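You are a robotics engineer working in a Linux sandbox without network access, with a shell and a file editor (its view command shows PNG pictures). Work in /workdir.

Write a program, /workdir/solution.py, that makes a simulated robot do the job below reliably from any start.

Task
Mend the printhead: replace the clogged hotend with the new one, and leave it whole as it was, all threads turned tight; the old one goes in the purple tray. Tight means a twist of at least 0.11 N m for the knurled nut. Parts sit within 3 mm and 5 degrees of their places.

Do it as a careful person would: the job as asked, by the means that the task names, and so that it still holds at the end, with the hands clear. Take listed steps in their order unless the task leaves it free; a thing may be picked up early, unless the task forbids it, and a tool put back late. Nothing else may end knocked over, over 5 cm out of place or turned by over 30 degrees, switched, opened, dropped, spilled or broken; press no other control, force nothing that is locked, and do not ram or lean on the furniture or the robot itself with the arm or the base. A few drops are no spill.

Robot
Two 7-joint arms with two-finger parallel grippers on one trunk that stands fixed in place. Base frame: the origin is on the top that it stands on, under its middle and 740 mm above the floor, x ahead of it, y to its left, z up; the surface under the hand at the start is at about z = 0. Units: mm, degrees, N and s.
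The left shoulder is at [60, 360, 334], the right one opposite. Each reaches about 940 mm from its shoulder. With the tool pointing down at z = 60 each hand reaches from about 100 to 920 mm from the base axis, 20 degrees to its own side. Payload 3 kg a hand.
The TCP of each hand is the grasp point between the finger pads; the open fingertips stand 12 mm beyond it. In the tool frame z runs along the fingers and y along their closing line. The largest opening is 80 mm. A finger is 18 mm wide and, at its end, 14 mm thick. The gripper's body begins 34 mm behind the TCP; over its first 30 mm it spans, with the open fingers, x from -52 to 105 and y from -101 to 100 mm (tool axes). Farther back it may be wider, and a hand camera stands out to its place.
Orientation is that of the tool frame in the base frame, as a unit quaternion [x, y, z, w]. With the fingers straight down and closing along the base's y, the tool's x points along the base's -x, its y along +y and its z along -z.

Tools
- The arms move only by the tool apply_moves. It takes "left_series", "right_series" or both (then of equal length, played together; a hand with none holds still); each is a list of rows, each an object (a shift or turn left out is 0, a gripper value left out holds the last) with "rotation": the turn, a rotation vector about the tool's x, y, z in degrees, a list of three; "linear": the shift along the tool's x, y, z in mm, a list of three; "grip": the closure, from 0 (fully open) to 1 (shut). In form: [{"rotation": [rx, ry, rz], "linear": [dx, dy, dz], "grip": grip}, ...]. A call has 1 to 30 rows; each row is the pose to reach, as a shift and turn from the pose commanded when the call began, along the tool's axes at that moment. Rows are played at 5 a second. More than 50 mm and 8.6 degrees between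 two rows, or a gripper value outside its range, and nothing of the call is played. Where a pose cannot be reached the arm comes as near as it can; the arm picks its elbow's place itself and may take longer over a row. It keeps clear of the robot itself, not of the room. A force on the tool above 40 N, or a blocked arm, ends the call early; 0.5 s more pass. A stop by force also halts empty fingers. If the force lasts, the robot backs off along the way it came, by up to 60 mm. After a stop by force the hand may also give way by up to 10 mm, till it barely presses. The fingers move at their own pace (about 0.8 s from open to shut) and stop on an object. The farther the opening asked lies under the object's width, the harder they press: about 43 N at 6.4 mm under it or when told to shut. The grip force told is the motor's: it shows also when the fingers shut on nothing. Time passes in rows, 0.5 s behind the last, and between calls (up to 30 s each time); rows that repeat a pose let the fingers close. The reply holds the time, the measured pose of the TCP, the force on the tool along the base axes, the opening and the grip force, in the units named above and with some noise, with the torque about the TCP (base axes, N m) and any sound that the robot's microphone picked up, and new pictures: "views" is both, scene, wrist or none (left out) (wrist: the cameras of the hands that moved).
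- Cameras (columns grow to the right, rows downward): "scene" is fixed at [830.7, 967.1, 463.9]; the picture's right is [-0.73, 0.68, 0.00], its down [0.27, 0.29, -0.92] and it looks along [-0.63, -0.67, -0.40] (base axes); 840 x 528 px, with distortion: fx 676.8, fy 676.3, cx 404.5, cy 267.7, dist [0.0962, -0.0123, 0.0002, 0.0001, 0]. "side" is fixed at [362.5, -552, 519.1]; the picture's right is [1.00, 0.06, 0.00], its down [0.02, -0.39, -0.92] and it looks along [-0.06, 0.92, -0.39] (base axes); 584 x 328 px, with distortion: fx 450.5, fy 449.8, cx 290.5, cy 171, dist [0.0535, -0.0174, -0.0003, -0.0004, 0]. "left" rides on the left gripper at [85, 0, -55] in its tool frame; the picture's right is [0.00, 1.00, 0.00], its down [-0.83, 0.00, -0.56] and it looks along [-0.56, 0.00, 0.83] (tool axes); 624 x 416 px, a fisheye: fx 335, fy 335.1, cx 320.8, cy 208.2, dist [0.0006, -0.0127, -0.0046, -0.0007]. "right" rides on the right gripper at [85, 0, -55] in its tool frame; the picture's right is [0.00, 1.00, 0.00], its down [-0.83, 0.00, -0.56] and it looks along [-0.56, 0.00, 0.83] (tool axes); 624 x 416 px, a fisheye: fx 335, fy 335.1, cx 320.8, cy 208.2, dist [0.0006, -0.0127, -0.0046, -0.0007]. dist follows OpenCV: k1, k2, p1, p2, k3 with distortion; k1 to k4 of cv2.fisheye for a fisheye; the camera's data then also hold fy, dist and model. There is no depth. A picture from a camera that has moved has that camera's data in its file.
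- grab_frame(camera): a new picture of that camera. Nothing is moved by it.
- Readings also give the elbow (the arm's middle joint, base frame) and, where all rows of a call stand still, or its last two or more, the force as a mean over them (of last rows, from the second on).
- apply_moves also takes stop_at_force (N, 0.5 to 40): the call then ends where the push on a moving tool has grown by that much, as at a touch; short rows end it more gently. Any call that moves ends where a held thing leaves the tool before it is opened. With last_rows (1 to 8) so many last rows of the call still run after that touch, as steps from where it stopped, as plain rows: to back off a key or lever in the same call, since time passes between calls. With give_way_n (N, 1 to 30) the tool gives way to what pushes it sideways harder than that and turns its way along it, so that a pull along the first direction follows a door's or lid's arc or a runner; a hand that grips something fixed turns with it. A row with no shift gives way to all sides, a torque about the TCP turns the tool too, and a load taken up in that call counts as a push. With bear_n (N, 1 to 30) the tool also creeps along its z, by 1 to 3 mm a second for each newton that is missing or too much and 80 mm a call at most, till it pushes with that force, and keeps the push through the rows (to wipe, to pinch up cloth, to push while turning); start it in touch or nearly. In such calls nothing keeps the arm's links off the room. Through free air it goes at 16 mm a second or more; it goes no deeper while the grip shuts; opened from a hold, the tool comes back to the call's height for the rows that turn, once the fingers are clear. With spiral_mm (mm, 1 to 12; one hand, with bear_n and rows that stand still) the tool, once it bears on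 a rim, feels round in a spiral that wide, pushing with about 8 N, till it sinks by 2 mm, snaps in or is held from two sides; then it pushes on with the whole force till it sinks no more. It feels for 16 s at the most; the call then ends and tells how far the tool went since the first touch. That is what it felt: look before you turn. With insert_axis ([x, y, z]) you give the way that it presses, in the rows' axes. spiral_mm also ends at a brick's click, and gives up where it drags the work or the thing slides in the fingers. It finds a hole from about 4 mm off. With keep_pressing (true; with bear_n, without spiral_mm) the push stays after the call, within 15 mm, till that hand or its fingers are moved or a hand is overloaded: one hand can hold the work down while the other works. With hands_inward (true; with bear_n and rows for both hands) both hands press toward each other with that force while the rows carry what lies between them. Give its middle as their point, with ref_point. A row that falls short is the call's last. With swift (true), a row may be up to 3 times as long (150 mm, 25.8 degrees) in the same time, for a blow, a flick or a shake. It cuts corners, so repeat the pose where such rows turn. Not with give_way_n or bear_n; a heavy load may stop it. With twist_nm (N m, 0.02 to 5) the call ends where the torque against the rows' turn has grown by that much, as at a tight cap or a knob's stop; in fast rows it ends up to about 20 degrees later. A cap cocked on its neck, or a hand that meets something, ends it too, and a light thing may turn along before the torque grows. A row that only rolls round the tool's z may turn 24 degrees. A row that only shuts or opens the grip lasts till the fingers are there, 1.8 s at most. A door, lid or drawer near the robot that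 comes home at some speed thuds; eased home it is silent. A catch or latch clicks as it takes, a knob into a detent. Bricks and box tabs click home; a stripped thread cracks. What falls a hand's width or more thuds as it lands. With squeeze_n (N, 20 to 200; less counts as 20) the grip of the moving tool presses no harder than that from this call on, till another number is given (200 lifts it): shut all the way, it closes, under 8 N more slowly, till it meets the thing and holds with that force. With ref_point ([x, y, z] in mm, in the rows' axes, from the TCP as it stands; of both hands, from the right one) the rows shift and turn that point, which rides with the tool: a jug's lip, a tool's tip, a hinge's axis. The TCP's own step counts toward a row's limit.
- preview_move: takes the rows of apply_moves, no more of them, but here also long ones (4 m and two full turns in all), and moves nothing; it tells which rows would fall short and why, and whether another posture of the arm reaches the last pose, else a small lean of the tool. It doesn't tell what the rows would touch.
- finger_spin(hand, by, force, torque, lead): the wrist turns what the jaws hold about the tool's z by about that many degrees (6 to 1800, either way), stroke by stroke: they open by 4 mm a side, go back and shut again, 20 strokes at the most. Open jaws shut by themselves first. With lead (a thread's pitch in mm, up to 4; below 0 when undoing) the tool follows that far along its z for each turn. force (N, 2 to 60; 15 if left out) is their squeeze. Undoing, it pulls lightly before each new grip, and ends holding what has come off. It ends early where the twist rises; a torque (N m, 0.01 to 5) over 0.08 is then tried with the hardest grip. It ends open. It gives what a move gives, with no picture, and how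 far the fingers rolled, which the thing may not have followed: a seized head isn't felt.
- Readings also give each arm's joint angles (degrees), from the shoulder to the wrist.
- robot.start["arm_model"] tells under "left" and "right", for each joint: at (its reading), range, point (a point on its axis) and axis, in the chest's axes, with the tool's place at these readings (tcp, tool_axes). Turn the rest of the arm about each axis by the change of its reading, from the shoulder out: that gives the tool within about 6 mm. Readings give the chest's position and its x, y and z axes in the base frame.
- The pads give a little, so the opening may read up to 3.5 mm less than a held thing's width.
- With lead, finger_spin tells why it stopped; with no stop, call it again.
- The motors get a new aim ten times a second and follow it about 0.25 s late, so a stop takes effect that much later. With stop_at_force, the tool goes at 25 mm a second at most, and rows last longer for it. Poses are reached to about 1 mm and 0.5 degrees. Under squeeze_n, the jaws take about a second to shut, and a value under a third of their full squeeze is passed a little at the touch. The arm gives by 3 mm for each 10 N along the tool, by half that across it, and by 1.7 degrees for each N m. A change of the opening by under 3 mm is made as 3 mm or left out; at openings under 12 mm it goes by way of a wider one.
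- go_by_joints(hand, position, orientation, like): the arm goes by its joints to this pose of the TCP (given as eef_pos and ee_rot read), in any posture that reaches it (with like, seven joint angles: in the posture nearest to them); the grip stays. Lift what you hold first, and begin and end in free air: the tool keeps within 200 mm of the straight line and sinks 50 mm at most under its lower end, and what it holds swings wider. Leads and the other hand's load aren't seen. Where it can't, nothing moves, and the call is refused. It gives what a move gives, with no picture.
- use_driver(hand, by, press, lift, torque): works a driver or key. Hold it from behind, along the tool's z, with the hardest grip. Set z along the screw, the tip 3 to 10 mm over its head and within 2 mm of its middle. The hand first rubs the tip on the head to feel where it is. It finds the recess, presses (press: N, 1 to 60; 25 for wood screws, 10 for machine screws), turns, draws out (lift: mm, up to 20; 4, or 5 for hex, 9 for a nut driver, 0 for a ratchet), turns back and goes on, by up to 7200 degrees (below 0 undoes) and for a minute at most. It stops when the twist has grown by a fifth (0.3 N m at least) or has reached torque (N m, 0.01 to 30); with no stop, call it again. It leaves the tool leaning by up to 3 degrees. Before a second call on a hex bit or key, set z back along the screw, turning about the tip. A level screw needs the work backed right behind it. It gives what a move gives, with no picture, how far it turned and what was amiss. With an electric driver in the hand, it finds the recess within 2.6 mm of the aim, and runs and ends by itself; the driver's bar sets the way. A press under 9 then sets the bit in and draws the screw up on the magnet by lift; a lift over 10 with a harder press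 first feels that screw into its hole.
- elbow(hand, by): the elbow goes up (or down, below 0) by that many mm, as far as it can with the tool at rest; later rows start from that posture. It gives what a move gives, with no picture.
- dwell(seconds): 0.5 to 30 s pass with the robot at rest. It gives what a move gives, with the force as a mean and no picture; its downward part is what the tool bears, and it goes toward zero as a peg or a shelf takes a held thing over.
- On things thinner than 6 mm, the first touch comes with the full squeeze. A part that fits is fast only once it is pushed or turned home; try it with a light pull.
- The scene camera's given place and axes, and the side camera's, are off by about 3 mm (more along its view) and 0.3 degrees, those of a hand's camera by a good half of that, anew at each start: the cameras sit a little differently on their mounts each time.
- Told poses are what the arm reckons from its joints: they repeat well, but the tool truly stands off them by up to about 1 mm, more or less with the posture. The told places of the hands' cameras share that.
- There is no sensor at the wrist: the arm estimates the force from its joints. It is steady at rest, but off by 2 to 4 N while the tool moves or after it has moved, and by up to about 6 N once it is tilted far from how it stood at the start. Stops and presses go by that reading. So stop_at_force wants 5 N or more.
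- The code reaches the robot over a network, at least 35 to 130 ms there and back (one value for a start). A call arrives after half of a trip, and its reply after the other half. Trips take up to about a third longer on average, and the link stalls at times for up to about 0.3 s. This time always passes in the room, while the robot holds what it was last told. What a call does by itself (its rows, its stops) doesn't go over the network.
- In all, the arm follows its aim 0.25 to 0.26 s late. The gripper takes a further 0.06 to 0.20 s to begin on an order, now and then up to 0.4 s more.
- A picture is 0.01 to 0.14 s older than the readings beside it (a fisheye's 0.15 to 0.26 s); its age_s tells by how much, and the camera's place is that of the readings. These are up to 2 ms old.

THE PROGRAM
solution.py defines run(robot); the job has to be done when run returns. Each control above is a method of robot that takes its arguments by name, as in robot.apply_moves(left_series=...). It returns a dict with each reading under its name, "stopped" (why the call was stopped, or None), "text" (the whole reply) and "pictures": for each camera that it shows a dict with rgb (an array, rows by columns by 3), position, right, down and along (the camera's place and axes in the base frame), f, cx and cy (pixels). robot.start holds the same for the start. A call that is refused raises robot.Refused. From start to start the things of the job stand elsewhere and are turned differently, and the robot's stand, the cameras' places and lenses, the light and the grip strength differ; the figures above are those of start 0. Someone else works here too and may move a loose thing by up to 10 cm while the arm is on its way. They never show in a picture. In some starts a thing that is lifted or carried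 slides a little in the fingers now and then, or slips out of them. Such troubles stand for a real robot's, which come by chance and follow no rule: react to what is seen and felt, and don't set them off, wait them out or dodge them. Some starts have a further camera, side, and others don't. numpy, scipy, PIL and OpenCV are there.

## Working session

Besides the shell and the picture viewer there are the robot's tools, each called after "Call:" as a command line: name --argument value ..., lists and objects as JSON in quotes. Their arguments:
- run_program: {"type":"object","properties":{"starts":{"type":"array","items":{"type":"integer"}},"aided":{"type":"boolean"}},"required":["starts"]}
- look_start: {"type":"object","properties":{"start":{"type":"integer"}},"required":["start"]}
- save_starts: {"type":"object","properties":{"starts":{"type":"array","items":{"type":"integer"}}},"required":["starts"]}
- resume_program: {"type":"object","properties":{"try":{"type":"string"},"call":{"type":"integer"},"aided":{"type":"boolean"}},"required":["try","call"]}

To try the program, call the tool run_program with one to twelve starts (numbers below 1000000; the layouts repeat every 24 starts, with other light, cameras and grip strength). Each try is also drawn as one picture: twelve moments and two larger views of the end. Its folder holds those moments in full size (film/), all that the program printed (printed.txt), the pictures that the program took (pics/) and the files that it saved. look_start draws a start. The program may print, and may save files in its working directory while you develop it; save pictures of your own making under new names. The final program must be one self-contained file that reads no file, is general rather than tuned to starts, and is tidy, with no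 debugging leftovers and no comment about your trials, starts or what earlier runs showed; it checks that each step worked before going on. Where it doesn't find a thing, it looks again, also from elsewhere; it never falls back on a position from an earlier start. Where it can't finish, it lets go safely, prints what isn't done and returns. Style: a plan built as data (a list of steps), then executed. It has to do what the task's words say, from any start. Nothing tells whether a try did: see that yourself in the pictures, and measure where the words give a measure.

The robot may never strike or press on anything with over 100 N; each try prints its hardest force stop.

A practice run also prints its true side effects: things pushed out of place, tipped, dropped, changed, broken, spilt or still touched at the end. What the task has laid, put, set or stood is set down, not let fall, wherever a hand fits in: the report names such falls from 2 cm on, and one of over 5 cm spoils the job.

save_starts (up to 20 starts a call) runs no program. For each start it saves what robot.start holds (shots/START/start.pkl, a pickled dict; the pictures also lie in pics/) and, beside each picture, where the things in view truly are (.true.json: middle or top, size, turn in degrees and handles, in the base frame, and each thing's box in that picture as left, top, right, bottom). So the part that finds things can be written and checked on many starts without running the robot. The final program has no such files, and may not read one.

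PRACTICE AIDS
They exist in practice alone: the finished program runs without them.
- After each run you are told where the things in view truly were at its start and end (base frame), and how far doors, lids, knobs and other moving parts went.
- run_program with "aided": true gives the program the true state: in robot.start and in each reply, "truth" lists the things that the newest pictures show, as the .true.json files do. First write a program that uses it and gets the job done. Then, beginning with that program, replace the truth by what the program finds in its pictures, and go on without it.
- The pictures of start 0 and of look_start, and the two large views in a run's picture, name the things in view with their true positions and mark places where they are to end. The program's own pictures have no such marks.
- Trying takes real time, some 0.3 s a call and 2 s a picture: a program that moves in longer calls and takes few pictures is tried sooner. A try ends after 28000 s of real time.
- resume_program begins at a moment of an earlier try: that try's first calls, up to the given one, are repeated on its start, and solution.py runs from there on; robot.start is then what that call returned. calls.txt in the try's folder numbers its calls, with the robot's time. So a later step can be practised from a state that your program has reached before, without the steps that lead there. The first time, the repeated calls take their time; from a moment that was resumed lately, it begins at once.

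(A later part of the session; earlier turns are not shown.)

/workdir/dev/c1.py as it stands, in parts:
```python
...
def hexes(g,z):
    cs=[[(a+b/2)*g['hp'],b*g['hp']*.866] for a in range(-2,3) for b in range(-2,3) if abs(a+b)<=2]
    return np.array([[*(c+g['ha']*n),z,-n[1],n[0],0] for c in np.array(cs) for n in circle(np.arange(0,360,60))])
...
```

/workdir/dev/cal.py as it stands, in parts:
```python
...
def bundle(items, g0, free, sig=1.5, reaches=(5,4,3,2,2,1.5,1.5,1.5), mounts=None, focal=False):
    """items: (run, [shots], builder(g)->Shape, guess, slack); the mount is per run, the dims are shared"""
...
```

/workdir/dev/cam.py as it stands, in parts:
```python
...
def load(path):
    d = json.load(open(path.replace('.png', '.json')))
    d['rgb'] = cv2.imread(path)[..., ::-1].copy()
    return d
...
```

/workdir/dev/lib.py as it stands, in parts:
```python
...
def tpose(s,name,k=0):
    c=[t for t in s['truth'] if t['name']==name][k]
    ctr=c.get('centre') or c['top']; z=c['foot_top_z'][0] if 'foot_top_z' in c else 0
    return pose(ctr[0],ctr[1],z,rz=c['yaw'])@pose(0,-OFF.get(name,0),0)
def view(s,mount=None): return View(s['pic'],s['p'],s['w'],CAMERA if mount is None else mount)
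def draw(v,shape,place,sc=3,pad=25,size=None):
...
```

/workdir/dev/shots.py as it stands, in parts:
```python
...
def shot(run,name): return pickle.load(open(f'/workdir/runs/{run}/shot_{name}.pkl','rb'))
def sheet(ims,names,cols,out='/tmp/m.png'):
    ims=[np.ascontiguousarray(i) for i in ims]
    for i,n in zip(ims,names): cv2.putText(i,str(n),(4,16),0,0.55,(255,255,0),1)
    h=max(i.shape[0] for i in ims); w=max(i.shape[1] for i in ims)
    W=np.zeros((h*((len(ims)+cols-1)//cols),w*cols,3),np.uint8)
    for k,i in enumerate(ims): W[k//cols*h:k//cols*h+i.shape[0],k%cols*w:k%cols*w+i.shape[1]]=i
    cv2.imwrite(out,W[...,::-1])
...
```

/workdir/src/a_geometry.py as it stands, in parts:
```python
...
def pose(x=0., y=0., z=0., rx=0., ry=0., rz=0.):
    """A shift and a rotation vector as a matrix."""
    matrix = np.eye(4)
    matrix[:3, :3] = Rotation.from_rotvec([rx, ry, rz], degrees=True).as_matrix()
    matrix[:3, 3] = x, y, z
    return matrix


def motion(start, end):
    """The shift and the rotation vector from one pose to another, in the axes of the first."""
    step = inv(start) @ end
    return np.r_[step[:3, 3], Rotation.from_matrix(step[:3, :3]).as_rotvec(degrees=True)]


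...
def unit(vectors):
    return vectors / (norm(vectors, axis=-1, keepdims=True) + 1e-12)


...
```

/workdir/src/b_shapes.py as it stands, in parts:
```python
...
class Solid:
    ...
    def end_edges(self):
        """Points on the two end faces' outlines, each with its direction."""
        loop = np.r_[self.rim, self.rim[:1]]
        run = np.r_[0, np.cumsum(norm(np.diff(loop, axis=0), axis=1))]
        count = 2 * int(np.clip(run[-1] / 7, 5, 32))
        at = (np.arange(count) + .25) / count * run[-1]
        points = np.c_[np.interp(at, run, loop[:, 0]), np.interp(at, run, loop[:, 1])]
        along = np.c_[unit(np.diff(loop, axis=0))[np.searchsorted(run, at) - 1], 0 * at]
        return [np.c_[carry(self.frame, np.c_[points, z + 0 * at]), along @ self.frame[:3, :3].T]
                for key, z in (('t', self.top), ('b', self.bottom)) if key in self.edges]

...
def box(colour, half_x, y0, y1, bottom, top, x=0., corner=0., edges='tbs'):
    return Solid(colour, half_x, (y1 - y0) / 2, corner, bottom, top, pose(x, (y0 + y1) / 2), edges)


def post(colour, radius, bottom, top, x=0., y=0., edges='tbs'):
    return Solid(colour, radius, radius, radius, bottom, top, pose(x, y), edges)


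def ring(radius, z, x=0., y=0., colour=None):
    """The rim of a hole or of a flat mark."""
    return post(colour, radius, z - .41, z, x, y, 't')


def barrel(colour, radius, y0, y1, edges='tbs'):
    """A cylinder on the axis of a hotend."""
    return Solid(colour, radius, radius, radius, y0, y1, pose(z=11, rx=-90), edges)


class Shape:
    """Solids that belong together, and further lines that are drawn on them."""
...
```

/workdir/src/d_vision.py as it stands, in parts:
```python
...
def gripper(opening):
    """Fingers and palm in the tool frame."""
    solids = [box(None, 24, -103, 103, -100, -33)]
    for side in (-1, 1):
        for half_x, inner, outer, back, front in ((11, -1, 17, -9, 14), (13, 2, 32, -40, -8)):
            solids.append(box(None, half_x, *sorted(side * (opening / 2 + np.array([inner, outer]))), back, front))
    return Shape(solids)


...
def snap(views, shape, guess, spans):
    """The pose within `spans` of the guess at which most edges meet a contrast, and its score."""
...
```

View /tmp/m.png

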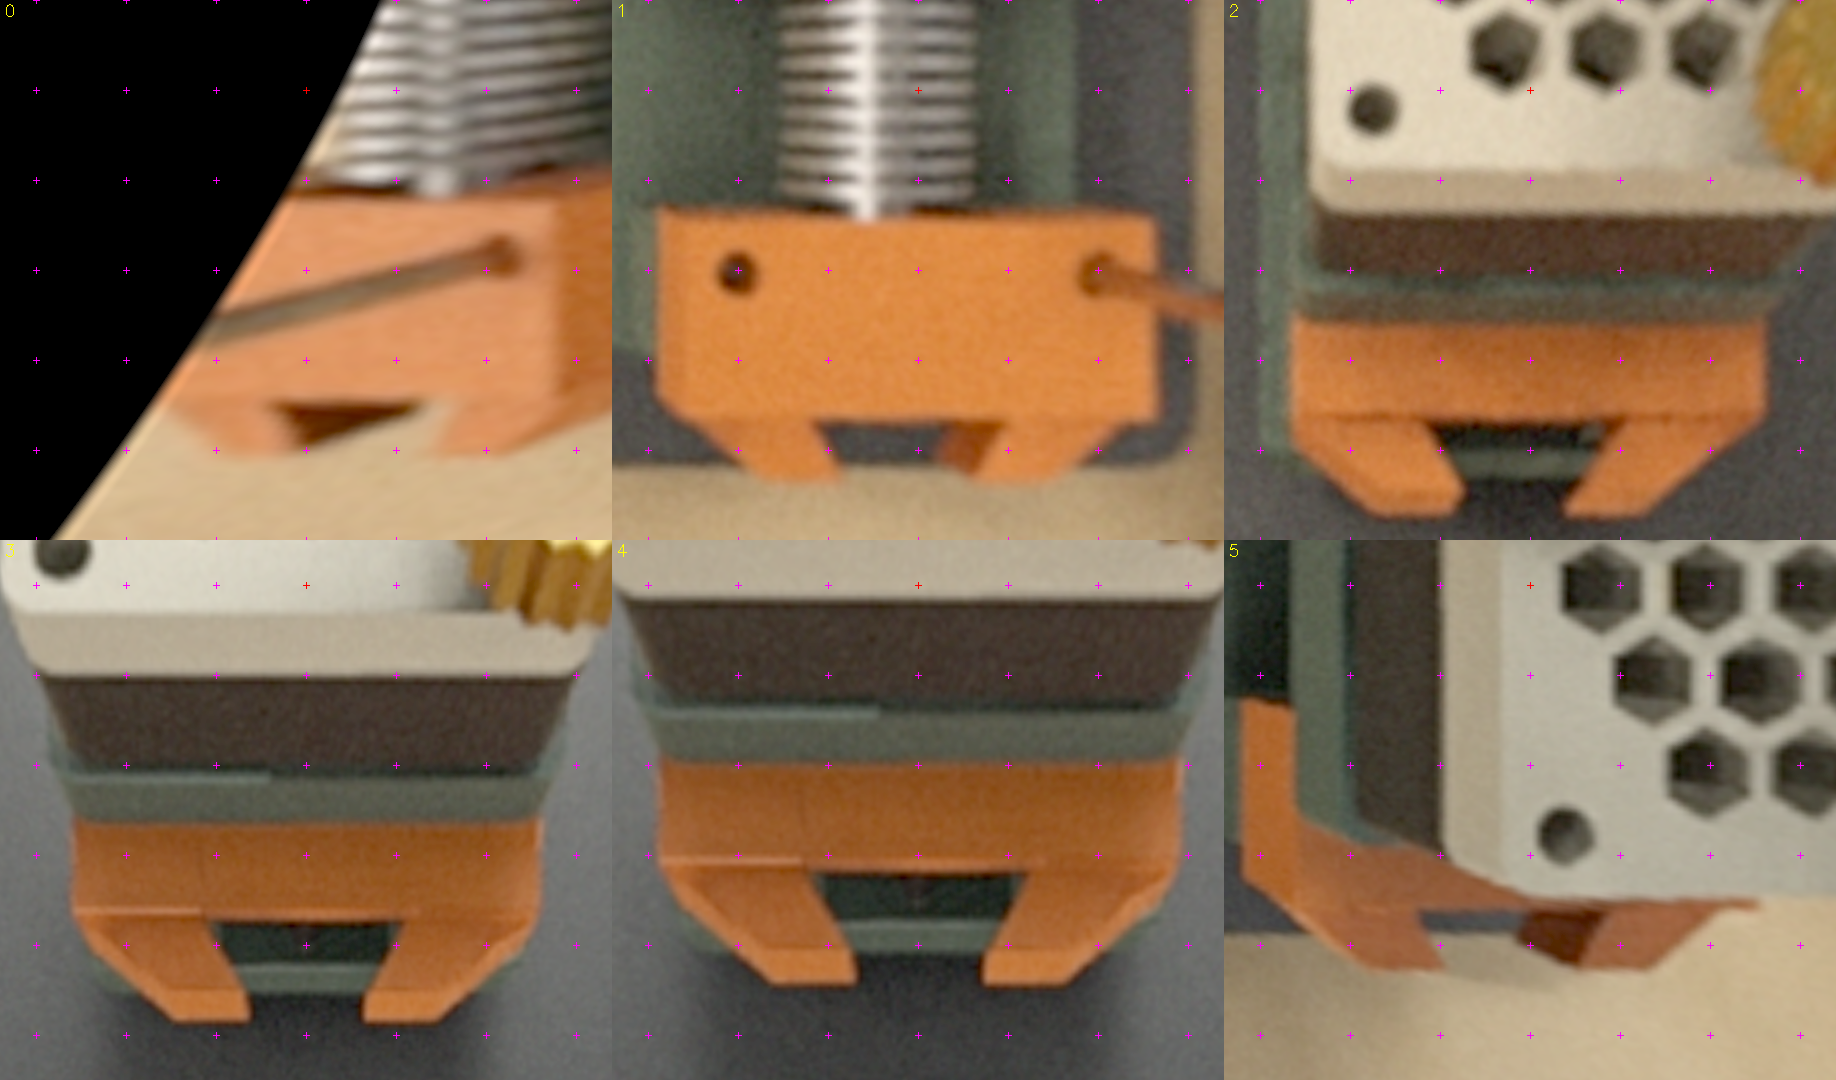

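```bash
cd /workdir/dev; cat > c3.py <<'EOF'
from cal import *
from c1 import hexes
g1,M=pickle.load(open('/tmp/c1.pkl','rb'))
def holes(r,z,ys): return [ring(r,z,x,y) for x in(-20,20) for y in ys]
def path(pts,n=3):
    pts=np.array(pts,float); return np.array([[*(a+(b-a)*t),*unit(b-a)] for a,b in zip(pts,pts[1:]) for t in (np.arange(n)+.5)/n])
B={}
B['grille']=(dict(hx=25,c=3.3,h=8,hr=2.3,hp=8.59,ha=3.28),lambda g:Shape([box('pale',g['hx'],-g['hx'],g['hx'],0,g['h'],corner=g['c']),*holes(g['hr'],g['h'],(-20,20))],hexes(g,g['h'])))
B['fan']=(dict(hx=25,c=3,h=15,hr=2.3,br=23.2,lr=9,lz=15,ur=11,uz=15),lambda g:Shape([box('black',g['hx'],-g['hx'],g['hx'],0,g['h'],corner=g['c']),*holes(g['hr'],g['h'],(-20,20)),ring(g['br'],g['h']),ring(g['lr'],g['lz']+.0)]))
B['shroud']=(dict(hx=26.5,c=3,h=10,hr=2.3,br=18.7),lambda g:Shape([box('green',g['hx'],-g['hx'],g['hx'],0,g['h'],corner=g['c']),*holes(g['hr'],g['h'],(-20,20)),ring(g['br'],g['h'])]))
def notch(g,y): return path([(-g['nx'],y,0),(-g['nx'],y,g['nz']),(g['nx'],y,g['nz']),(g['nx'],y,0)])
B['clamp']=(dict(hx=26,y0=-6,y1=6,h=14,hr=2.3,nx=9,nz=8),lambda g:Shape([box('blue',g['hx'],g['y0'],g['y1'],0,g['h']),*holes(g['hr'],g['h'],(0,))],np.r_[notch(g,g['y0']),notch(g,g['y1'])]))
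B['duct']=(dict(hx=26,y0=-16,y1=6,h=14,hr=2.3,nx=11.5,nz=12,oz=12,oy=-24,o0=7,o1=16,o2=24),lambda g:Shape([box('orange',g['hx'],g['y0'],g['y1'],0,g['h']),*holes(g['hr'],g['h'],(0,))],np.vstack([notch(g,g['y1'])]+[path([(s*g['o2'],-16,g['oz']),(s*g['o1'],g['oy'],g['oz']),(s*g['o0'],g['oy'],g['oz']),(s*11.5,-16,g['oz'])],2) for s in(-1,1)])))
B['nut']=(dict(r=8.7,h=11.8,hr=2.2),lambda g:Shape([post('brass',g['r'],0,g['h']),ring(g['hr'],g['h'])]))
SEAT=dict(grille=(0,0,84),fan=(0,0,69),shroud=(0,0,59),clamp=(0,20,45),duct=(0,-20,45)); NAME=dict(grille='fan grille',fan='head fan',shroud='fan shroud',clamp='neck clamp',duct='cooling duct',nut='knurled nut')
HEAD={'006_start4':pose(573.44,-361.89,-1.2,rz=116.95),'006_start28':pose(572.58,-362.7,-.5,rz=117.5)}
ims=[]
for part in sys.argv[1:]:
    G,build=B[part]; items=[]; sh=build(G)
    for run in HEAD:
        for n in ([f'nut{k}_{w}' for k in(0,1) for w in('lifted','held','parked')] if part=='nut' else [part+'_'+w for w in('top2' if part in('shroud','duct') else 'top','grip','lifted','held','parked')]):
            try: s=shot(run,n)
            except Exception: continue
            v=view(s,M[run]); gz={'nut':13.5,'grille':12.7,'fan':13.5,'shroud':12.8}.get(part,22.7)
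            if 'top' in n or 'grip' in n: T=HEAD[run]@pose(*SEAT[part]); sp=[2,2,0,0,0,0]
            elif 'parked' in n:
                c=[tpose(s,NAME[part],k) for k in range(sum(t['name']==NAME[part] for t in s['truth']))]
                if not c: continue
                T=min(c,key=lambda T:norm(T[:3,3]-s['p'])); sp=[3,3,0,0,0,2*(part!='nut')]
            else: T=v.tool@inv(pose(0,-3*(part=='duct'),gz,rz=-90)@pose(ry=180)); sp=[0,2.5,2.5,3*(part!='nut'),0,0]
            T2,sc=snap([v],sh,T,sp); T3,q=fit([v],sh,T2,[2,2,2,1,1,2])
            print(run[4:],n,'%.2f %.2f'%(sc,q),motion(T,T3))
            if q>.4: items.append((run,[s],build,T3,[2,2,.7,.3,.3,2]))
    g,_,P,V=bundle(items,G,[k for k in G if k not in('ur','uz')],mounts=M,reaches=(3,3,2,2,1.5,1.5))
    ims+=[draw(V[k][0],build(g),P[k],size=460,pad=10) for k in (0,2,3,len(P)-1)]
sheet(ims,range(len(ims)),4)
EOF
python3 c3.py grille fan shroud; cp /tmp/m.png /tmp/m1.png; python3 c3.py clamp duct nut
```

```text
start4 grille_top 1.21 0.92 [0.33 2.25 0.46 0.33 0.05 0.9 ]
start4 grille_grip 1.26 0.90 [ 0.52  1.85  0.07 -0.11 -0.09  0.97]
start4 grille_lifted 1.34 0.98 [-0.26 -0.03 -1.03 -0.1  -0.35 -0.03]
start4 grille_held 1.36 0.97 [-0.26 -0.06 -1.05 -0.15 -0.29 -0.09]
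start4 grille_parked 1.36 0.99 [-0.79 -0.18 -1.69  0.14  0.01 -0.5 ]
start28 grille_top 1.30 0.91 [ 0.3   0.56  0.4   0.02 -0.15  0.1 ]
start28 grille_grip 1.34 0.93 [-0.56  0.84  0.28 -0.24 -0.12  0.12]
start28 grille_lifted 1.36 0.96 [-0.09  0.28  0.   -0.22 -0.14 -0.37]
start28 grille_held 1.42 0.92 [-0.09  0.19 -0.02 -0.29 -0.12 -0.36]
start28 grille_parked 1.40 0.94 [-0.22  0.7  -0.22  0.05 -0.18 -0.52]
hx=25.02(0.02), c=3.08(0.11), h=7.92(0.03), hr=2.27(0.02), hp=8.59(0.01), ha=3.24(0.01)
share [0.92 0.91 0.96 0.97 0.98 0.93 0.93 0.94 0.95 0.95]
start4 fan_top 0.95 0.69 [-0.14 -1.2  -0.82 -1.25  0.46 -0.18]
start4 fan_grip 0.82 0.61 [ 0.54 -1.01 -0.33 -0.35  0.06  0.1 ]
start4 fan_lifted 1.02 0.63 [-0.31 -1.39 -1.75  0.13  0.19 -0.1 ]
start4 fan_held 1.01 0.63 [-0.3  -1.5  -1.78  0.22  0.01 -0.03]
start4 fan_parked 1.09 0.80 [ 0.03 -0.67 -2.09 -0.48  0.12  0.05]
start28 fan_top 0.85 0.63 [ 0.14 -1.04 -1.17 -0.62  0.26 -0.25]
start28 fan_grip 0.78 0.63 [ 0.1  -1.01 -0.4  -0.33  0.41 -0.03]
start28 fan_lifted 1.05 0.61 [-0.14 -0.79 -1.06 -0.24  0.35 -0.32]
start28 fan_held 1.15 0.59 [-0.12 -0.91 -0.96 -0.35  0.28 -0.32]
start28 fan_parked 1.06 0.77 [ 0.52 -0.8  -1.7  -0.5  -0.04 -0.25]
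hx=24.92(0.03), c=3.11(0.11), h=14.72(0.05), hr=2.25(0.02), br=23.57(0.03), lr=9.12(0.02), lz=14.66(0.05)
share [0.81 0.75 0.8  0.75 0.94 0.78 0.7  0.72 0.82 0.83]
start4 shroud_top2 1.16 0.75 [ 0.73  0.37 -0.44 -0.29  0.43  0.32]
start4 shroud_grip 0.78 0.74 [ 0.53  0.54  1.52  0.14 -0.28  0.24]
start4 shroud_lifted 1.17 0.66 [-0.25 -0.75 -0.73 -0.46 -0.23  0.22]
start4 shroud_held 1.05 0.67 [-0.22 -0.67 -0.64 -0.65 -0.38  0.26]
start4 shroud_parked 0.37 0.33 [-0.27 -1.33  0.43  0.5   0.45  2.29]
start28 shroud_top2 1.08 0.82 [ 0.2  -0.42  0.02  0.01 -0.1   0.26]
start28 shroud_grip 1.09 0.69 [-0.57  0.37 -0.02 -0.24  0.03  0.07]
start28 shroud_lifted 1.12 0.69 [ 0.01  0.01 -0.78 -0.09 -0.48 -0.25]
start28 shroud_held 1.07 0.69 [-0.03 -0.14 -0.78 -0.32 -0.58 -0.25]
start28 shroud_parked 0.32 0.31 [-1.08 -2.36  1.49  0.02 -0.24 -0.44]
hx=26.49(0.03), c=3.25(0.11), h=9.45(0.04), hr=2.31(0.02), br=19.02(0.03)
share [0.84 0.81 0.86 0.87 0.88 0.81 0.87 0.86]
start4 clamp_top 1.02 0.78 [ 0.24  1.17 -0.1  -0.61 -0.07 -0.12]
start4 clamp_grip 0.72 0.53 [-0.54  0.    0.16 -0.39 -0.09 -0.43]
start4 clamp_lifted 1.12 0.54 [-0.19 -1.36 -2.18  3.29  0.01 -0.49]
start4 clamp_held 1.15 0.62 [-0.22 -2.1  -2.56 -0.02 -0.11 -0.42]
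start4 clamp_parked 1.21 0.81 [-0.71  0.22 -2.18  0.76 -0.05 -0.33]
start28 clamp_top 1.00 0.80 [-0.36  0.07  0.36 -0.28  0.01  0.02]
start28 clamp_grip 0.64 0.46 [-0.24 -1.19 -0.67 -0.56 -0.03  0.11]
start28 clamp_lifted 0.96 0.55 [ 0.13 -1.26 -0.94  0.42 -0.35 -0.3 ]
start28 clamp_held 1.23 0.66 [ 0.   -0.81 -0.59 -0.13 -0.31 -0.08]
start28 clamp_parked 1.25 0.76 [-0.13 -0.66 -1.65 -0.14  0.06  0.1 ]
hx=26.12(0.05), y0=-5.87(0.05), y1=6.05(0.05), h=13.66(0.06), hr=2.40(0.02), nx=8.60(0.05), nz=8.28(0.08)
share [0.81 0.59 0.59 0.84 0.89 0.84 0.49 0.72 0.79 0.95]
start4 duct_top2 1.20 0.67 [ 1.17  0.84  0.28 -0.78 -0.34  0.77]
start4 duct_grip 0.95 0.62 [-0.08 -0.5  -0.16 -0.07  0.05 -0.13]
start4 duct_lifted 0.87 0.62 [-0.23 -0.57 -2.   -0.19  0.02 -0.15]
start4 duct_held 0.91 0.58 [-0.26 -1.86 -2.87 -0.48 -0.15 -0.26]
start4 duct_parked 0.93 0.85 [-0.33  0.09 -2.11 -0.08  0.18 -0.17]
start28 duct_top2 1.14 0.67 [-0.08 -0.52  0.46 -0.71 -0.1  -0.14]
start28 duct_grip 0.86 0.60 [-0.14 -0.03 -0.13  0.26  0.12 -0.1 ]
start28 duct_lifted 0.87 0.58 [-0.13 -1.82 -1.51  0.06  0.16 -0.85]
start28 duct_held 0.91 0.65 [-0.22 -2.19 -1.72 -0.11  0.09 -0.82]
start28 duct_parked 0.92 0.74 [ 0.47  0.35 -1.73 -0.58 -0.1  -0.86]
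hx=26.11(0.04), y0=-15.95(0.06), y1=6.00(0.05), h=13.73(0.06), hr=2.39(0.02), nx=11.43(0.04), nz=11.59(0.08), oz=10.83(0.11), oy=-23.78(0.13), o0=7.37(0.16), o1=15.84(0.27), o2=25.10(0.51)
share [0.72 0.67 0.73 0.7  0.89 0.75 0.66 0.76 0.75 0.84]
start4 nut0_lifted 1.10 0.52 [-0.14 -1.95 -1.53 -0.22  0.09  0.  ]
start4 nut0_held 1.02 0.68 [-0.2  -0.56 -0.86  0.19 -0.07 -0.  ]
start4 nut0_parked 0.97 0.76 [-0.32 -1.23 -0.49 -0.03  0.39  0.09]
start4 nut1_lifted 1.16 0.44 [-0.23 -0.51 -1.05  0.61 -0.07 -0.03]
start4 nut1_held 0.46 0.20 [-0.09  1.9   0.73  0.    0.04  0.01]
start4 nut1_parked 1.05 0.66 [ 0.18  0.83 -0.52 -0.02  0.39 -0.02]
start28 nut0_lifted 1.13 0.68 [-0.16 -2.41 -1.62 -0.27 -0.27  0.02]
start28 nut0_held 1.11 0.68 [-0.14  0.38 -0.01  0.34 -0.11  0.01]
start28 nut0_parked 1.00 0.74 [ 0.31  0.42 -0.34 -0.07  0.05  0.05]
start28 nut1_lifted 1.11 0.52 [-0.04  0.06 -1.31  0.29 -0.11 -0.  ]
start28 nut1_held 0.74 0.64 [-0.04  0.35 -1.36 -0.38  0.31 -0.04]
start28 nut1_parked 1.00 0.68 [ 0.28 -0.36 -0.71 -0.23  0.26 -0.05]
r=8.66(0.04), h=11.83(0.12), hr=2.14(0.03)
share [0.52 0.68 0.76 0.52 0.68 0.6  0.72 0.71 0.52 0.64 0.65]
```

View /tmp/m.png

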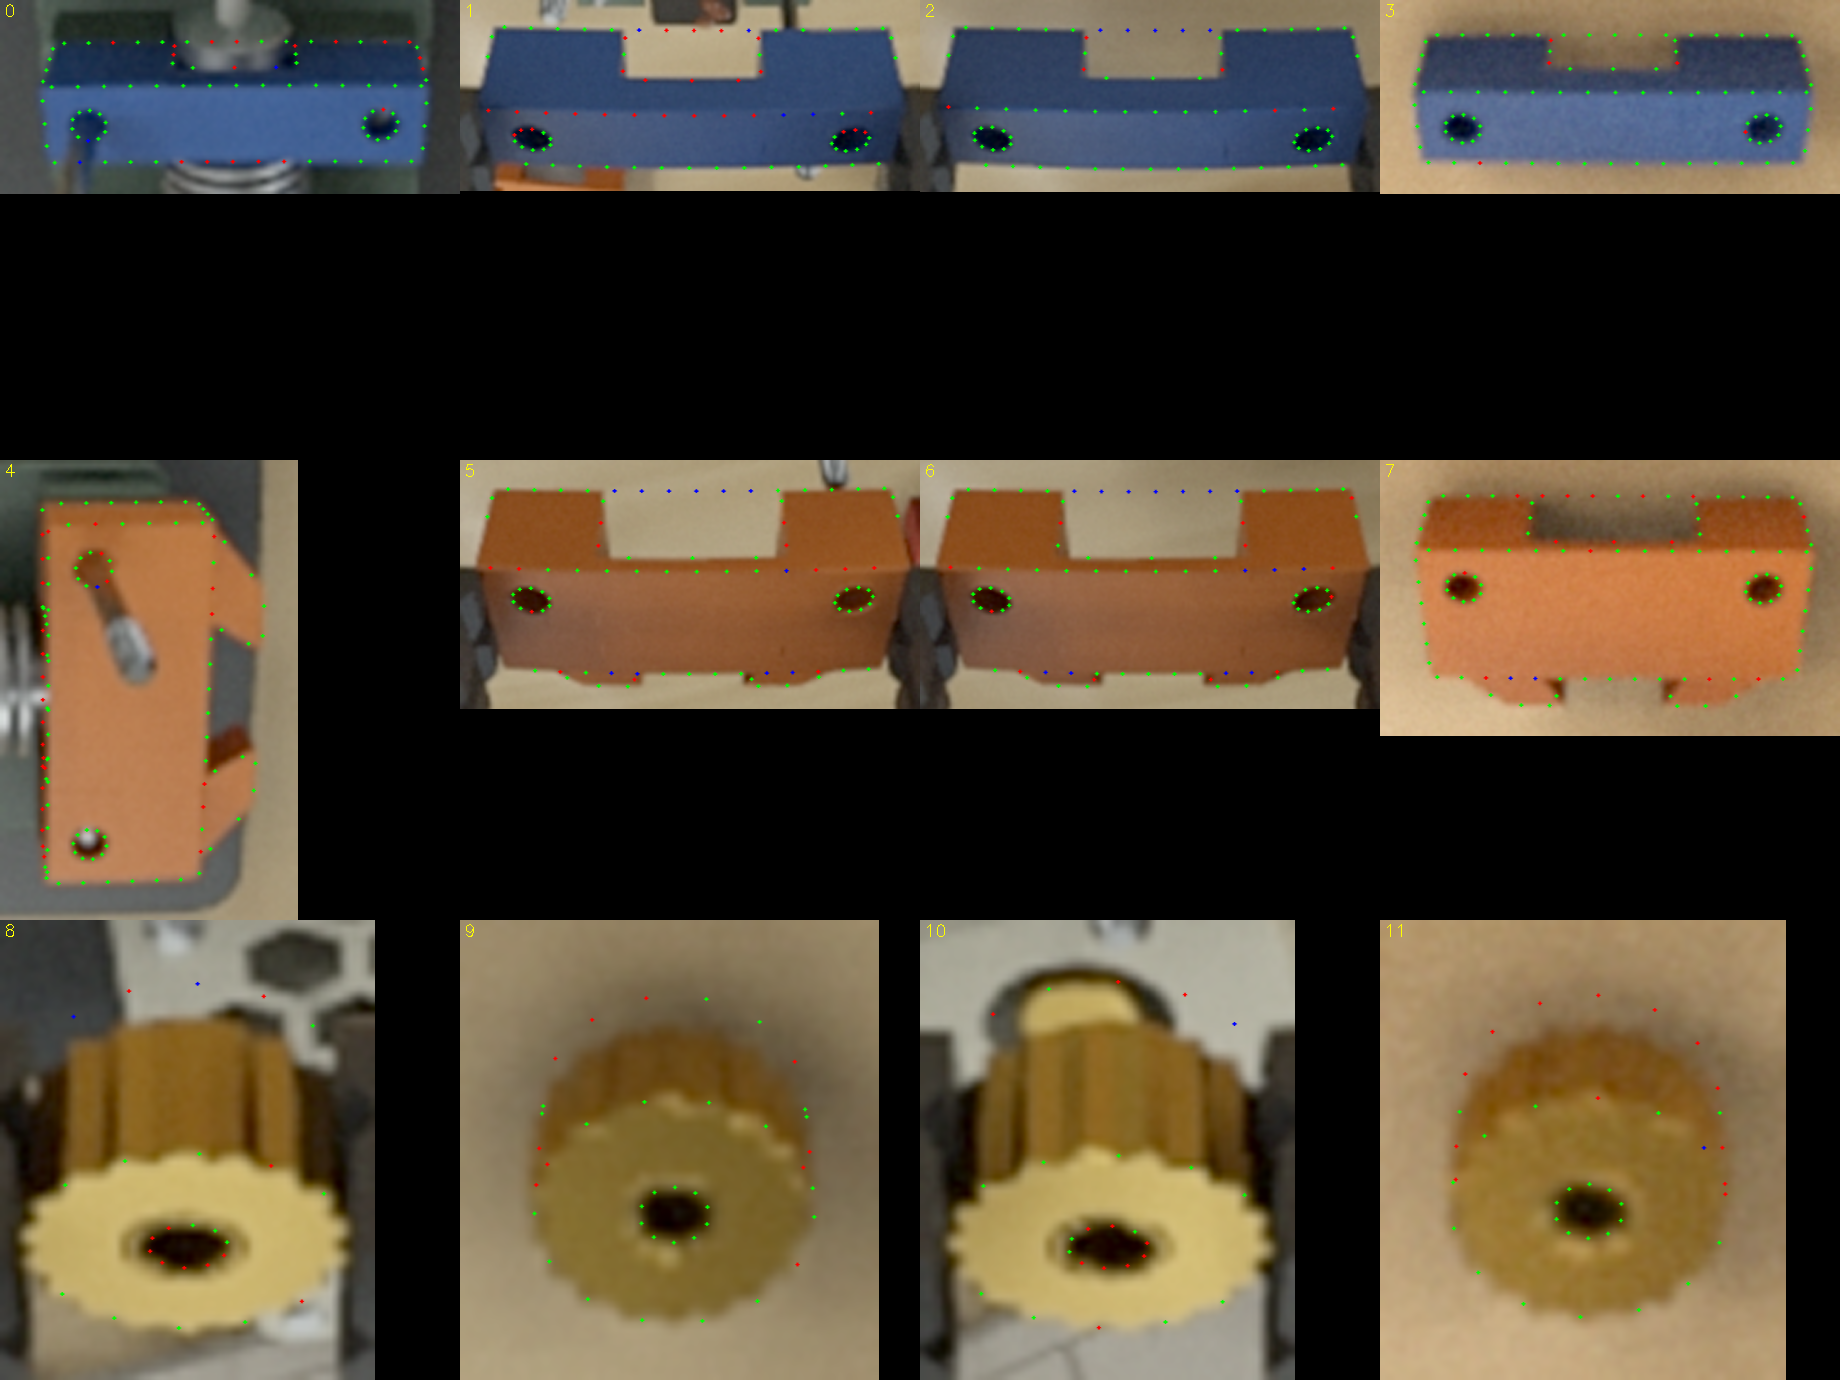

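```bash
cd /workdir/dev; sed -i 's/count = 2 \* int(np.clip(run\[-1\] \/ 7, 5, 32))/count = 2 * int(np.clip(run[-1] \/ 5.5, 8, 32))/' ../src/b_shapes.py
python3 - <<'EOF'
s=open('c3.py').read()
import re
a=s.index("def notch"); b=s.index("SEAT=")
s=s[:a]+'''def bridge(col,g,ys): return [box(col,g['hx'],g['y0'],g['y1'],g['nz'],g['h'],edges='ts'),*holes(g['hr'],g['h'],(0,))]+[box(col,(g['hx']-g['nx'])/2,g['y0'],g['y1'],0,g['nz'],x=k*(g['hx']+g['nx'])/2,edges='bs') for k in(-1,1)], np.vstack([path([(-g['nx'],g[y],g['nz']),(g['nx'],g[y],g['nz'])],6) for y in ys])
B['clamp']=(dict(hx=26.1,y0=-5.9,y1=6.05,h=13.7,hr=2.4,nx=8.6,nz=8.3),lambda g:Shape(*bridge('blue',g,('y0','y1'))))
def duct(g):
    S,L=bridge('orange',g,('y1',))
    return Shape(S,np.vstack([L]+[path([(s*g['o2'],-16,g['oz']),(s*g['o1'],g['oy'],g['oz']),(s*g['o0'],g['oy'],g['oz']),(s*11.5,-16,g['oz'])],2) for s in(-1,1)]))
B['duct']=(dict(hx=26.1,y0=-16,y1=6,h=13.7,hr=2.4,nx=11.4,nz=11.6,oz=10.8,oy=-23.8,o0=7.4,o1=15.8,o2=25),duct)
B['nut']=(dict(r=8.66,h=11.8,hr=2.15,b=3),lambda g:Shape([post('brass',g['r'],g['b'],g['h']),ring(g['hr'],g['h'])]))
'''+s[b:]
s=s.replace("dict(hx=25,c=3,h=15,hr=2.3,br=23.2,lr=9,lz=15","dict(hx=24.9,c=3.1,h=14.75,hr=2.25,br=23.55,lr=9.1,lz=14.7").replace("dict(hx=26.5,c=3,h=10,hr=2.3,br=18.7)","dict(hx=26.5,c=3.2,h=9.5,hr=2.3,br=19)").replace("dict(hx=25,c=3.3,h=8,hr=2.3,hp=8.59,ha=3.28)","dict(hx=25,c=3.1,h=7.9,hr=2.27,hp=8.59,ha=3.25)")
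s=s.replace("sp=[0,2.5,2.5,3*(part!='nut'),0,0]","sp=[0,4,4,0,0,0]")
open('c3.py','w').write(s)
EOF
sed -i 's/half_x, inner, outer, back, front in ((11, -1, 17, -9, 14)/half_x, inner, outer, back, front in ((11, 1.5, 17, -9, 14)/' ../src/d_vision.py
python3 c3.py fan shroud | grep -v "top\|parked"; python3 c3.py clamp duct nut | grep -v "top\|parked"
```

```text
start4 fan_grip 0.89 0.71 [ 0.57 -0.67  0.1  -0.28  0.04  0.13]
start4 fan_lifted 0.98 0.78 [-0.28 -1.04 -1.3   0.13  0.04 -0.06]
start4 fan_held 0.97 0.75 [-0.28 -1.14 -1.36  0.14  0.06 -0.02]
start28 fan_grip 0.87 0.67 [ 0.14 -0.61  0.04 -0.28  0.07  0.06]
start28 fan_lifted 0.99 0.71 [-0.16 -0.42 -0.56 -0.14  0.35 -0.45]
start28 fan_held 1.07 0.80 [-0.04 -0.42 -0.45 -0.31  0.15 -0.12]
hx=24.84(0.02), c=3.11(0.10), h=14.62(0.04), hr=2.26(0.01), br=23.52(0.02), lr=9.09(0.02), lz=14.55(0.04)
share [0.83 0.7  0.79 0.76 0.92 0.79 0.65 0.72 0.8  0.83]
start4 shroud_grip 0.53 0.74 [ 0.48 -0.52  1.32 -0.29  0.06 -0.14]
start4 shroud_lifted 1.20 0.86 [-0.23 -0.63 -0.17 -0.48 -0.45  0.27]
start4 shroud_held 1.07 0.87 [-0.21 -0.58 -0.09 -0.6  -0.46  0.31]
start28 shroud_grip 1.09 0.78 [-0.53  0.16  0.35 -0.29  0.06  0.01]
start28 shroud_lifted 1.17 0.85 [ 0.01 -0.12 -0.35 -0.09 -0.55 -0.2 ]
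start28 shroud_held 1.06 0.80 [-0.03 -0.12 -0.27 -0.28 -0.49 -0.29]
hx=26.44(0.02), c=3.17(0.10), h=9.46(0.04), hr=2.31(0.01), br=18.98(0.02)
share [0.84 0.76 0.87 0.87 0.82 0.8  0.86 0.79]
start4 clamp_grip 0.86 0.66 [-0.58 -0.66  0.05 -0.56 -0.02 -0.69]
start4 clamp_lifted 1.19 0.81 [-0.16 -0.89 -1.33  0.24 -0.09 -0.41]
start4 clamp_held 1.30 0.85 [-0.16 -0.91 -1.36  0.13 -0.41 -0.13]
start28 clamp_grip 0.82 0.63 [-0.29 -1.07 -0.2  -0.8  -0.12  0.11]
start28 clamp_lifted 1.06 0.78 [-0.01 -1.35 -0.7   0.49  0.05 -1.25]
start28 clamp_held 1.22 0.77 [ 0.06 -1.11 -0.56  0.33 -0.31 -0.89]
hx=26.04(0.04), y0=-5.87(0.04), y1=6.02(0.04), h=13.59(0.05), hr=2.39(0.02), nx=8.97(0.04), nz=8.24(0.06)
share [0.87 0.69 0.85 0.92 0.99 0.9  0.65 0.85 0.83 0.94]
start4 duct_grip 1.03 0.66 [-0.01 -0.59  0.08 -0.17 -0.1   0.13]
start4 duct_lifted 1.04 0.75 [-0.21 -0.74 -1.83 -0.03 -0.25  0.16]
start4 duct_held 1.11 0.76 [-0.15 -0.73 -1.82  0.   -0.34  0.24]
start28 duct_grip 0.93 0.63 [-0.03 -0.41 -0.08  0.03 -0.53  0.95]
start28 duct_lifted 1.08 0.76 [-0.16 -2.04 -1.33  0.14  0.23 -0.7 ]
start28 duct_held 1.12 0.81 [-0.11 -2.11 -1.39 -0.03  0.09 -0.62]
hx=26.01(0.03), y0=-15.97(0.05), y1=6.03(0.04), h=13.68(0.06), hr=2.38(0.02), nx=11.68(0.03), nz=11.58(0.06), oz=10.79(0.10), oy=-23.80(0.12), o0=7.29(0.16), o1=15.70(0.26), o2=25.54(0.41)
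share [0.82 0.74 0.83 0.8  0.92 0.78 0.68 0.83 0.87 0.82]
start4 nut0_lifted 1.15 0.60 [-0.1  -0.25 -0.48  0.23  0.14  0.11]
start4 nut0_held 0.96 0.73 [-0.21 -1.01 -1.05 -0.21  0.07 -0.  ]
start4 nut1_lifted 1.20 0.52 [-0.27 -3.93 -3.42  0.14 -0.24  0.08]
start4 nut1_held 0.35 0.31 [-0.25 -4.33 -0.49  0.06  0.36 -0.02]
start28 nut0_lifted 1.13 0.58 [-0.1  -1.99 -1.28 -0.09  0.18  0.13]
start28 nut0_held 1.04 0.65 [-0.1  -2.88 -2.09 -0.48 -0.14 -0.08]
start28 nut1_lifted 1.09 0.68 [-0.17 -0.09 -1.32 -0.21 -0.06 -0.05]
start28 nut1_held 0.79 0.69 [ 0.07 -1.17 -2.19 -0.5  -0.13 -0.08]
r=8.62(0.05), h=11.83(0.44), hr=2.13(0.03), b=2.91(0.49)
share [0.62 0.69 0.85 0.52 0.79 0.56 0.65 0.75 0.71 0.75 0.73]
```

```bash
cd /workdir/dev; cat > c4.py <<'EOF'
from cal import *
G=dict(bx=10,b0=-28,b1=-16,bz=22,bc=1,fr=11,f0=-12.5,f1=12.5,cr=8,c1=17,gr=6,t0=23.5,t1=28,tr=8,ft=1.4,fp=3)
def solid(g): return Shape([box('red',g['bx'],g['b0'],g['b1'],0,g['bz'],corner=g['bc']),barrel('silver',g['fr'],g['f0'],g['f1']),barrel('silver',g['cr'],g['f1'],g['c1'],'ts'),barrel('silver',g['gr'],g['c1'],g['t0'],'s'),barrel('silver',g['tr'],g['t0'],g['t1'])])
def finned(g): return Shape([box('red',g['bx'],g['b0'],g['b1'],0,g['bz'],corner=g['bc']),*[barrel('silver',g['fr'],g['f0']+k*g['fp'],g['f0']+k*g['fp']+g['ft'],'tb') for k in range(9)],barrel('silver',5,-16,13,''),barrel('silver',g['cr'],g['f1'],g['c1'],'ts'),barrel('silver',g['gr'],g['c1'],g['t0'],'s'),barrel('silver',g['tr'],g['t0'],g['t1'])])
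ims=[]
for build,skip in ((solid,('ft','fp','bz')),(finned,('bz',))):
    items=[]
    for s in (110,111,117):
        run='010_start%d'%s; S=[shot(run,'n%d'%k) for k in range(5)]; T=tpose(S[0],'new hotend')
        items.append((run,S,build,T,[2,2,1,.1,.1,2]))
    g,M,P,V=bundle(items,G,[k for k in G if k not in skip],reaches=(7,5,4,3,2,2,1.5,1.5))
    for k in range(3):
        print(np.array([np.r_[motion(P[k],(r:=fit([v],build(g),P[k],[2,2,.3,.1,.1,2]))[0])[[0,1,2,5]],r[1]] for v in V[k]]).ravel())
    ims+=[draw(V[0][k],build(g),P[0],size=460,pad=8) for k in (1,2,3,4)]
sheet(ims,range(8),4,'/tmp/m2.png')
EOF
python3 c4.py
```

```text
bx=9.27(0.03), b0=-27.57(0.51), b1=-16.50(0.51), bc=0.78(0.18), fr=10.63(0.02), f0=-11.53(0.51), f1=12.40(0.51), cr=6.92(0.05), c1=16.53(0.51), gr=5.96(0.06), t0=23.64(0.51), t1=27.55(0.51), tr=7.97(0.03)
share [0.66 0.61 0.67]
010_start110 [ 0.63 -0.42 -0.47 -0.13  0.15  0.08] f%=-0.00
010_start111 [ 1.94  0.75  4.58 -0.08  0.02 -0.06] f%=0.00
010_start117 [ 2.81 -0.08  0.35  0.   -0.01 -0.1 ] f%=-0.00
[-0.05 -0.01 -0.02 -0.18  0.76  0.06 -0.01 -0.07 -0.03  0.71  0.06  0.16  0.1  -0.58  0.61 -0.01 -0.26 -0.03  0.06  0.76 -0.14  0.01  0.06 -0.05  0.68]
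[-0.1  -0.01 -0.01  0.29  0.69  0.08 -0.06 -0.03 -0.18  0.66 -0.19  0.01  0.18 -0.42  0.5  -0.02  0.07 -0.04  0.09  0.55 -0.04 -0.11 -0.1  -0.01  0.73]
[ 0.03 -0.02 -0.02 -0.1   0.81 -0.04 -0.04 -0.06 -0.12  0.68  0.11  0.21  0.18 -0.74  0.55  0.02 -0.02  0.    0.1   0.66 -0.11  0.    0.03 -0.13  0.75]
bx=10.32(0.05), b0=-27.59(0.55), b1=-16.49(0.54), bc=1.14(0.30), fr=9.83(0.02), f0=-11.75(0.54), f1=12.50(1.50), cr=6.88(0.05), c1=16.90(0.54), gr=4.80(0.07), t0=23.26(0.54), t1=27.35(0.54), tr=7.21(0.05), ft=1.48(0.02), fp=2.99(0.01)
share [0.62 0.49 0.55]
010_start110 [-0.32 -1.15 -0.92 -0.34  0.24  0.19] f%=-0.00
010_start111 [0.4  1.26 3.39 0.69 0.07 0.03] f%=-0.00
010_start117 [ 0.35 -1.27 -0.69 -0.34  0.07  0.05] f%=0.00
[-0.07 -0.03 -0.01  0.31  0.69 -0.04 -0.    0.01  0.17  0.64  0.07  0.04  0.11 -0.13  0.65  0.23 -0.12  0.1  -0.63  0.59 -0.13 -0.15 -0.    0.01  0.59]
[-0.2  -0.23 -0.04  1.31  0.55  0.05  0.   -0.1   0.25  0.51 -1.28 -0.02  0.09 -0.39  0.58  0.68 -0.01 -0.07  1.15  0.53 -0.25 -0.31  0.06  0.47  0.5 ]
[ 0.05  0.07  0.11  0.15  0.75 -0.1  -0.17 -0.    0.51  0.61 -0.   -0.13  0.08 -1.04  0.54  0.02 -0.43  0.13 -2.28  0.34 -0.11  0.05  0.12 -0.31  0.59]
```

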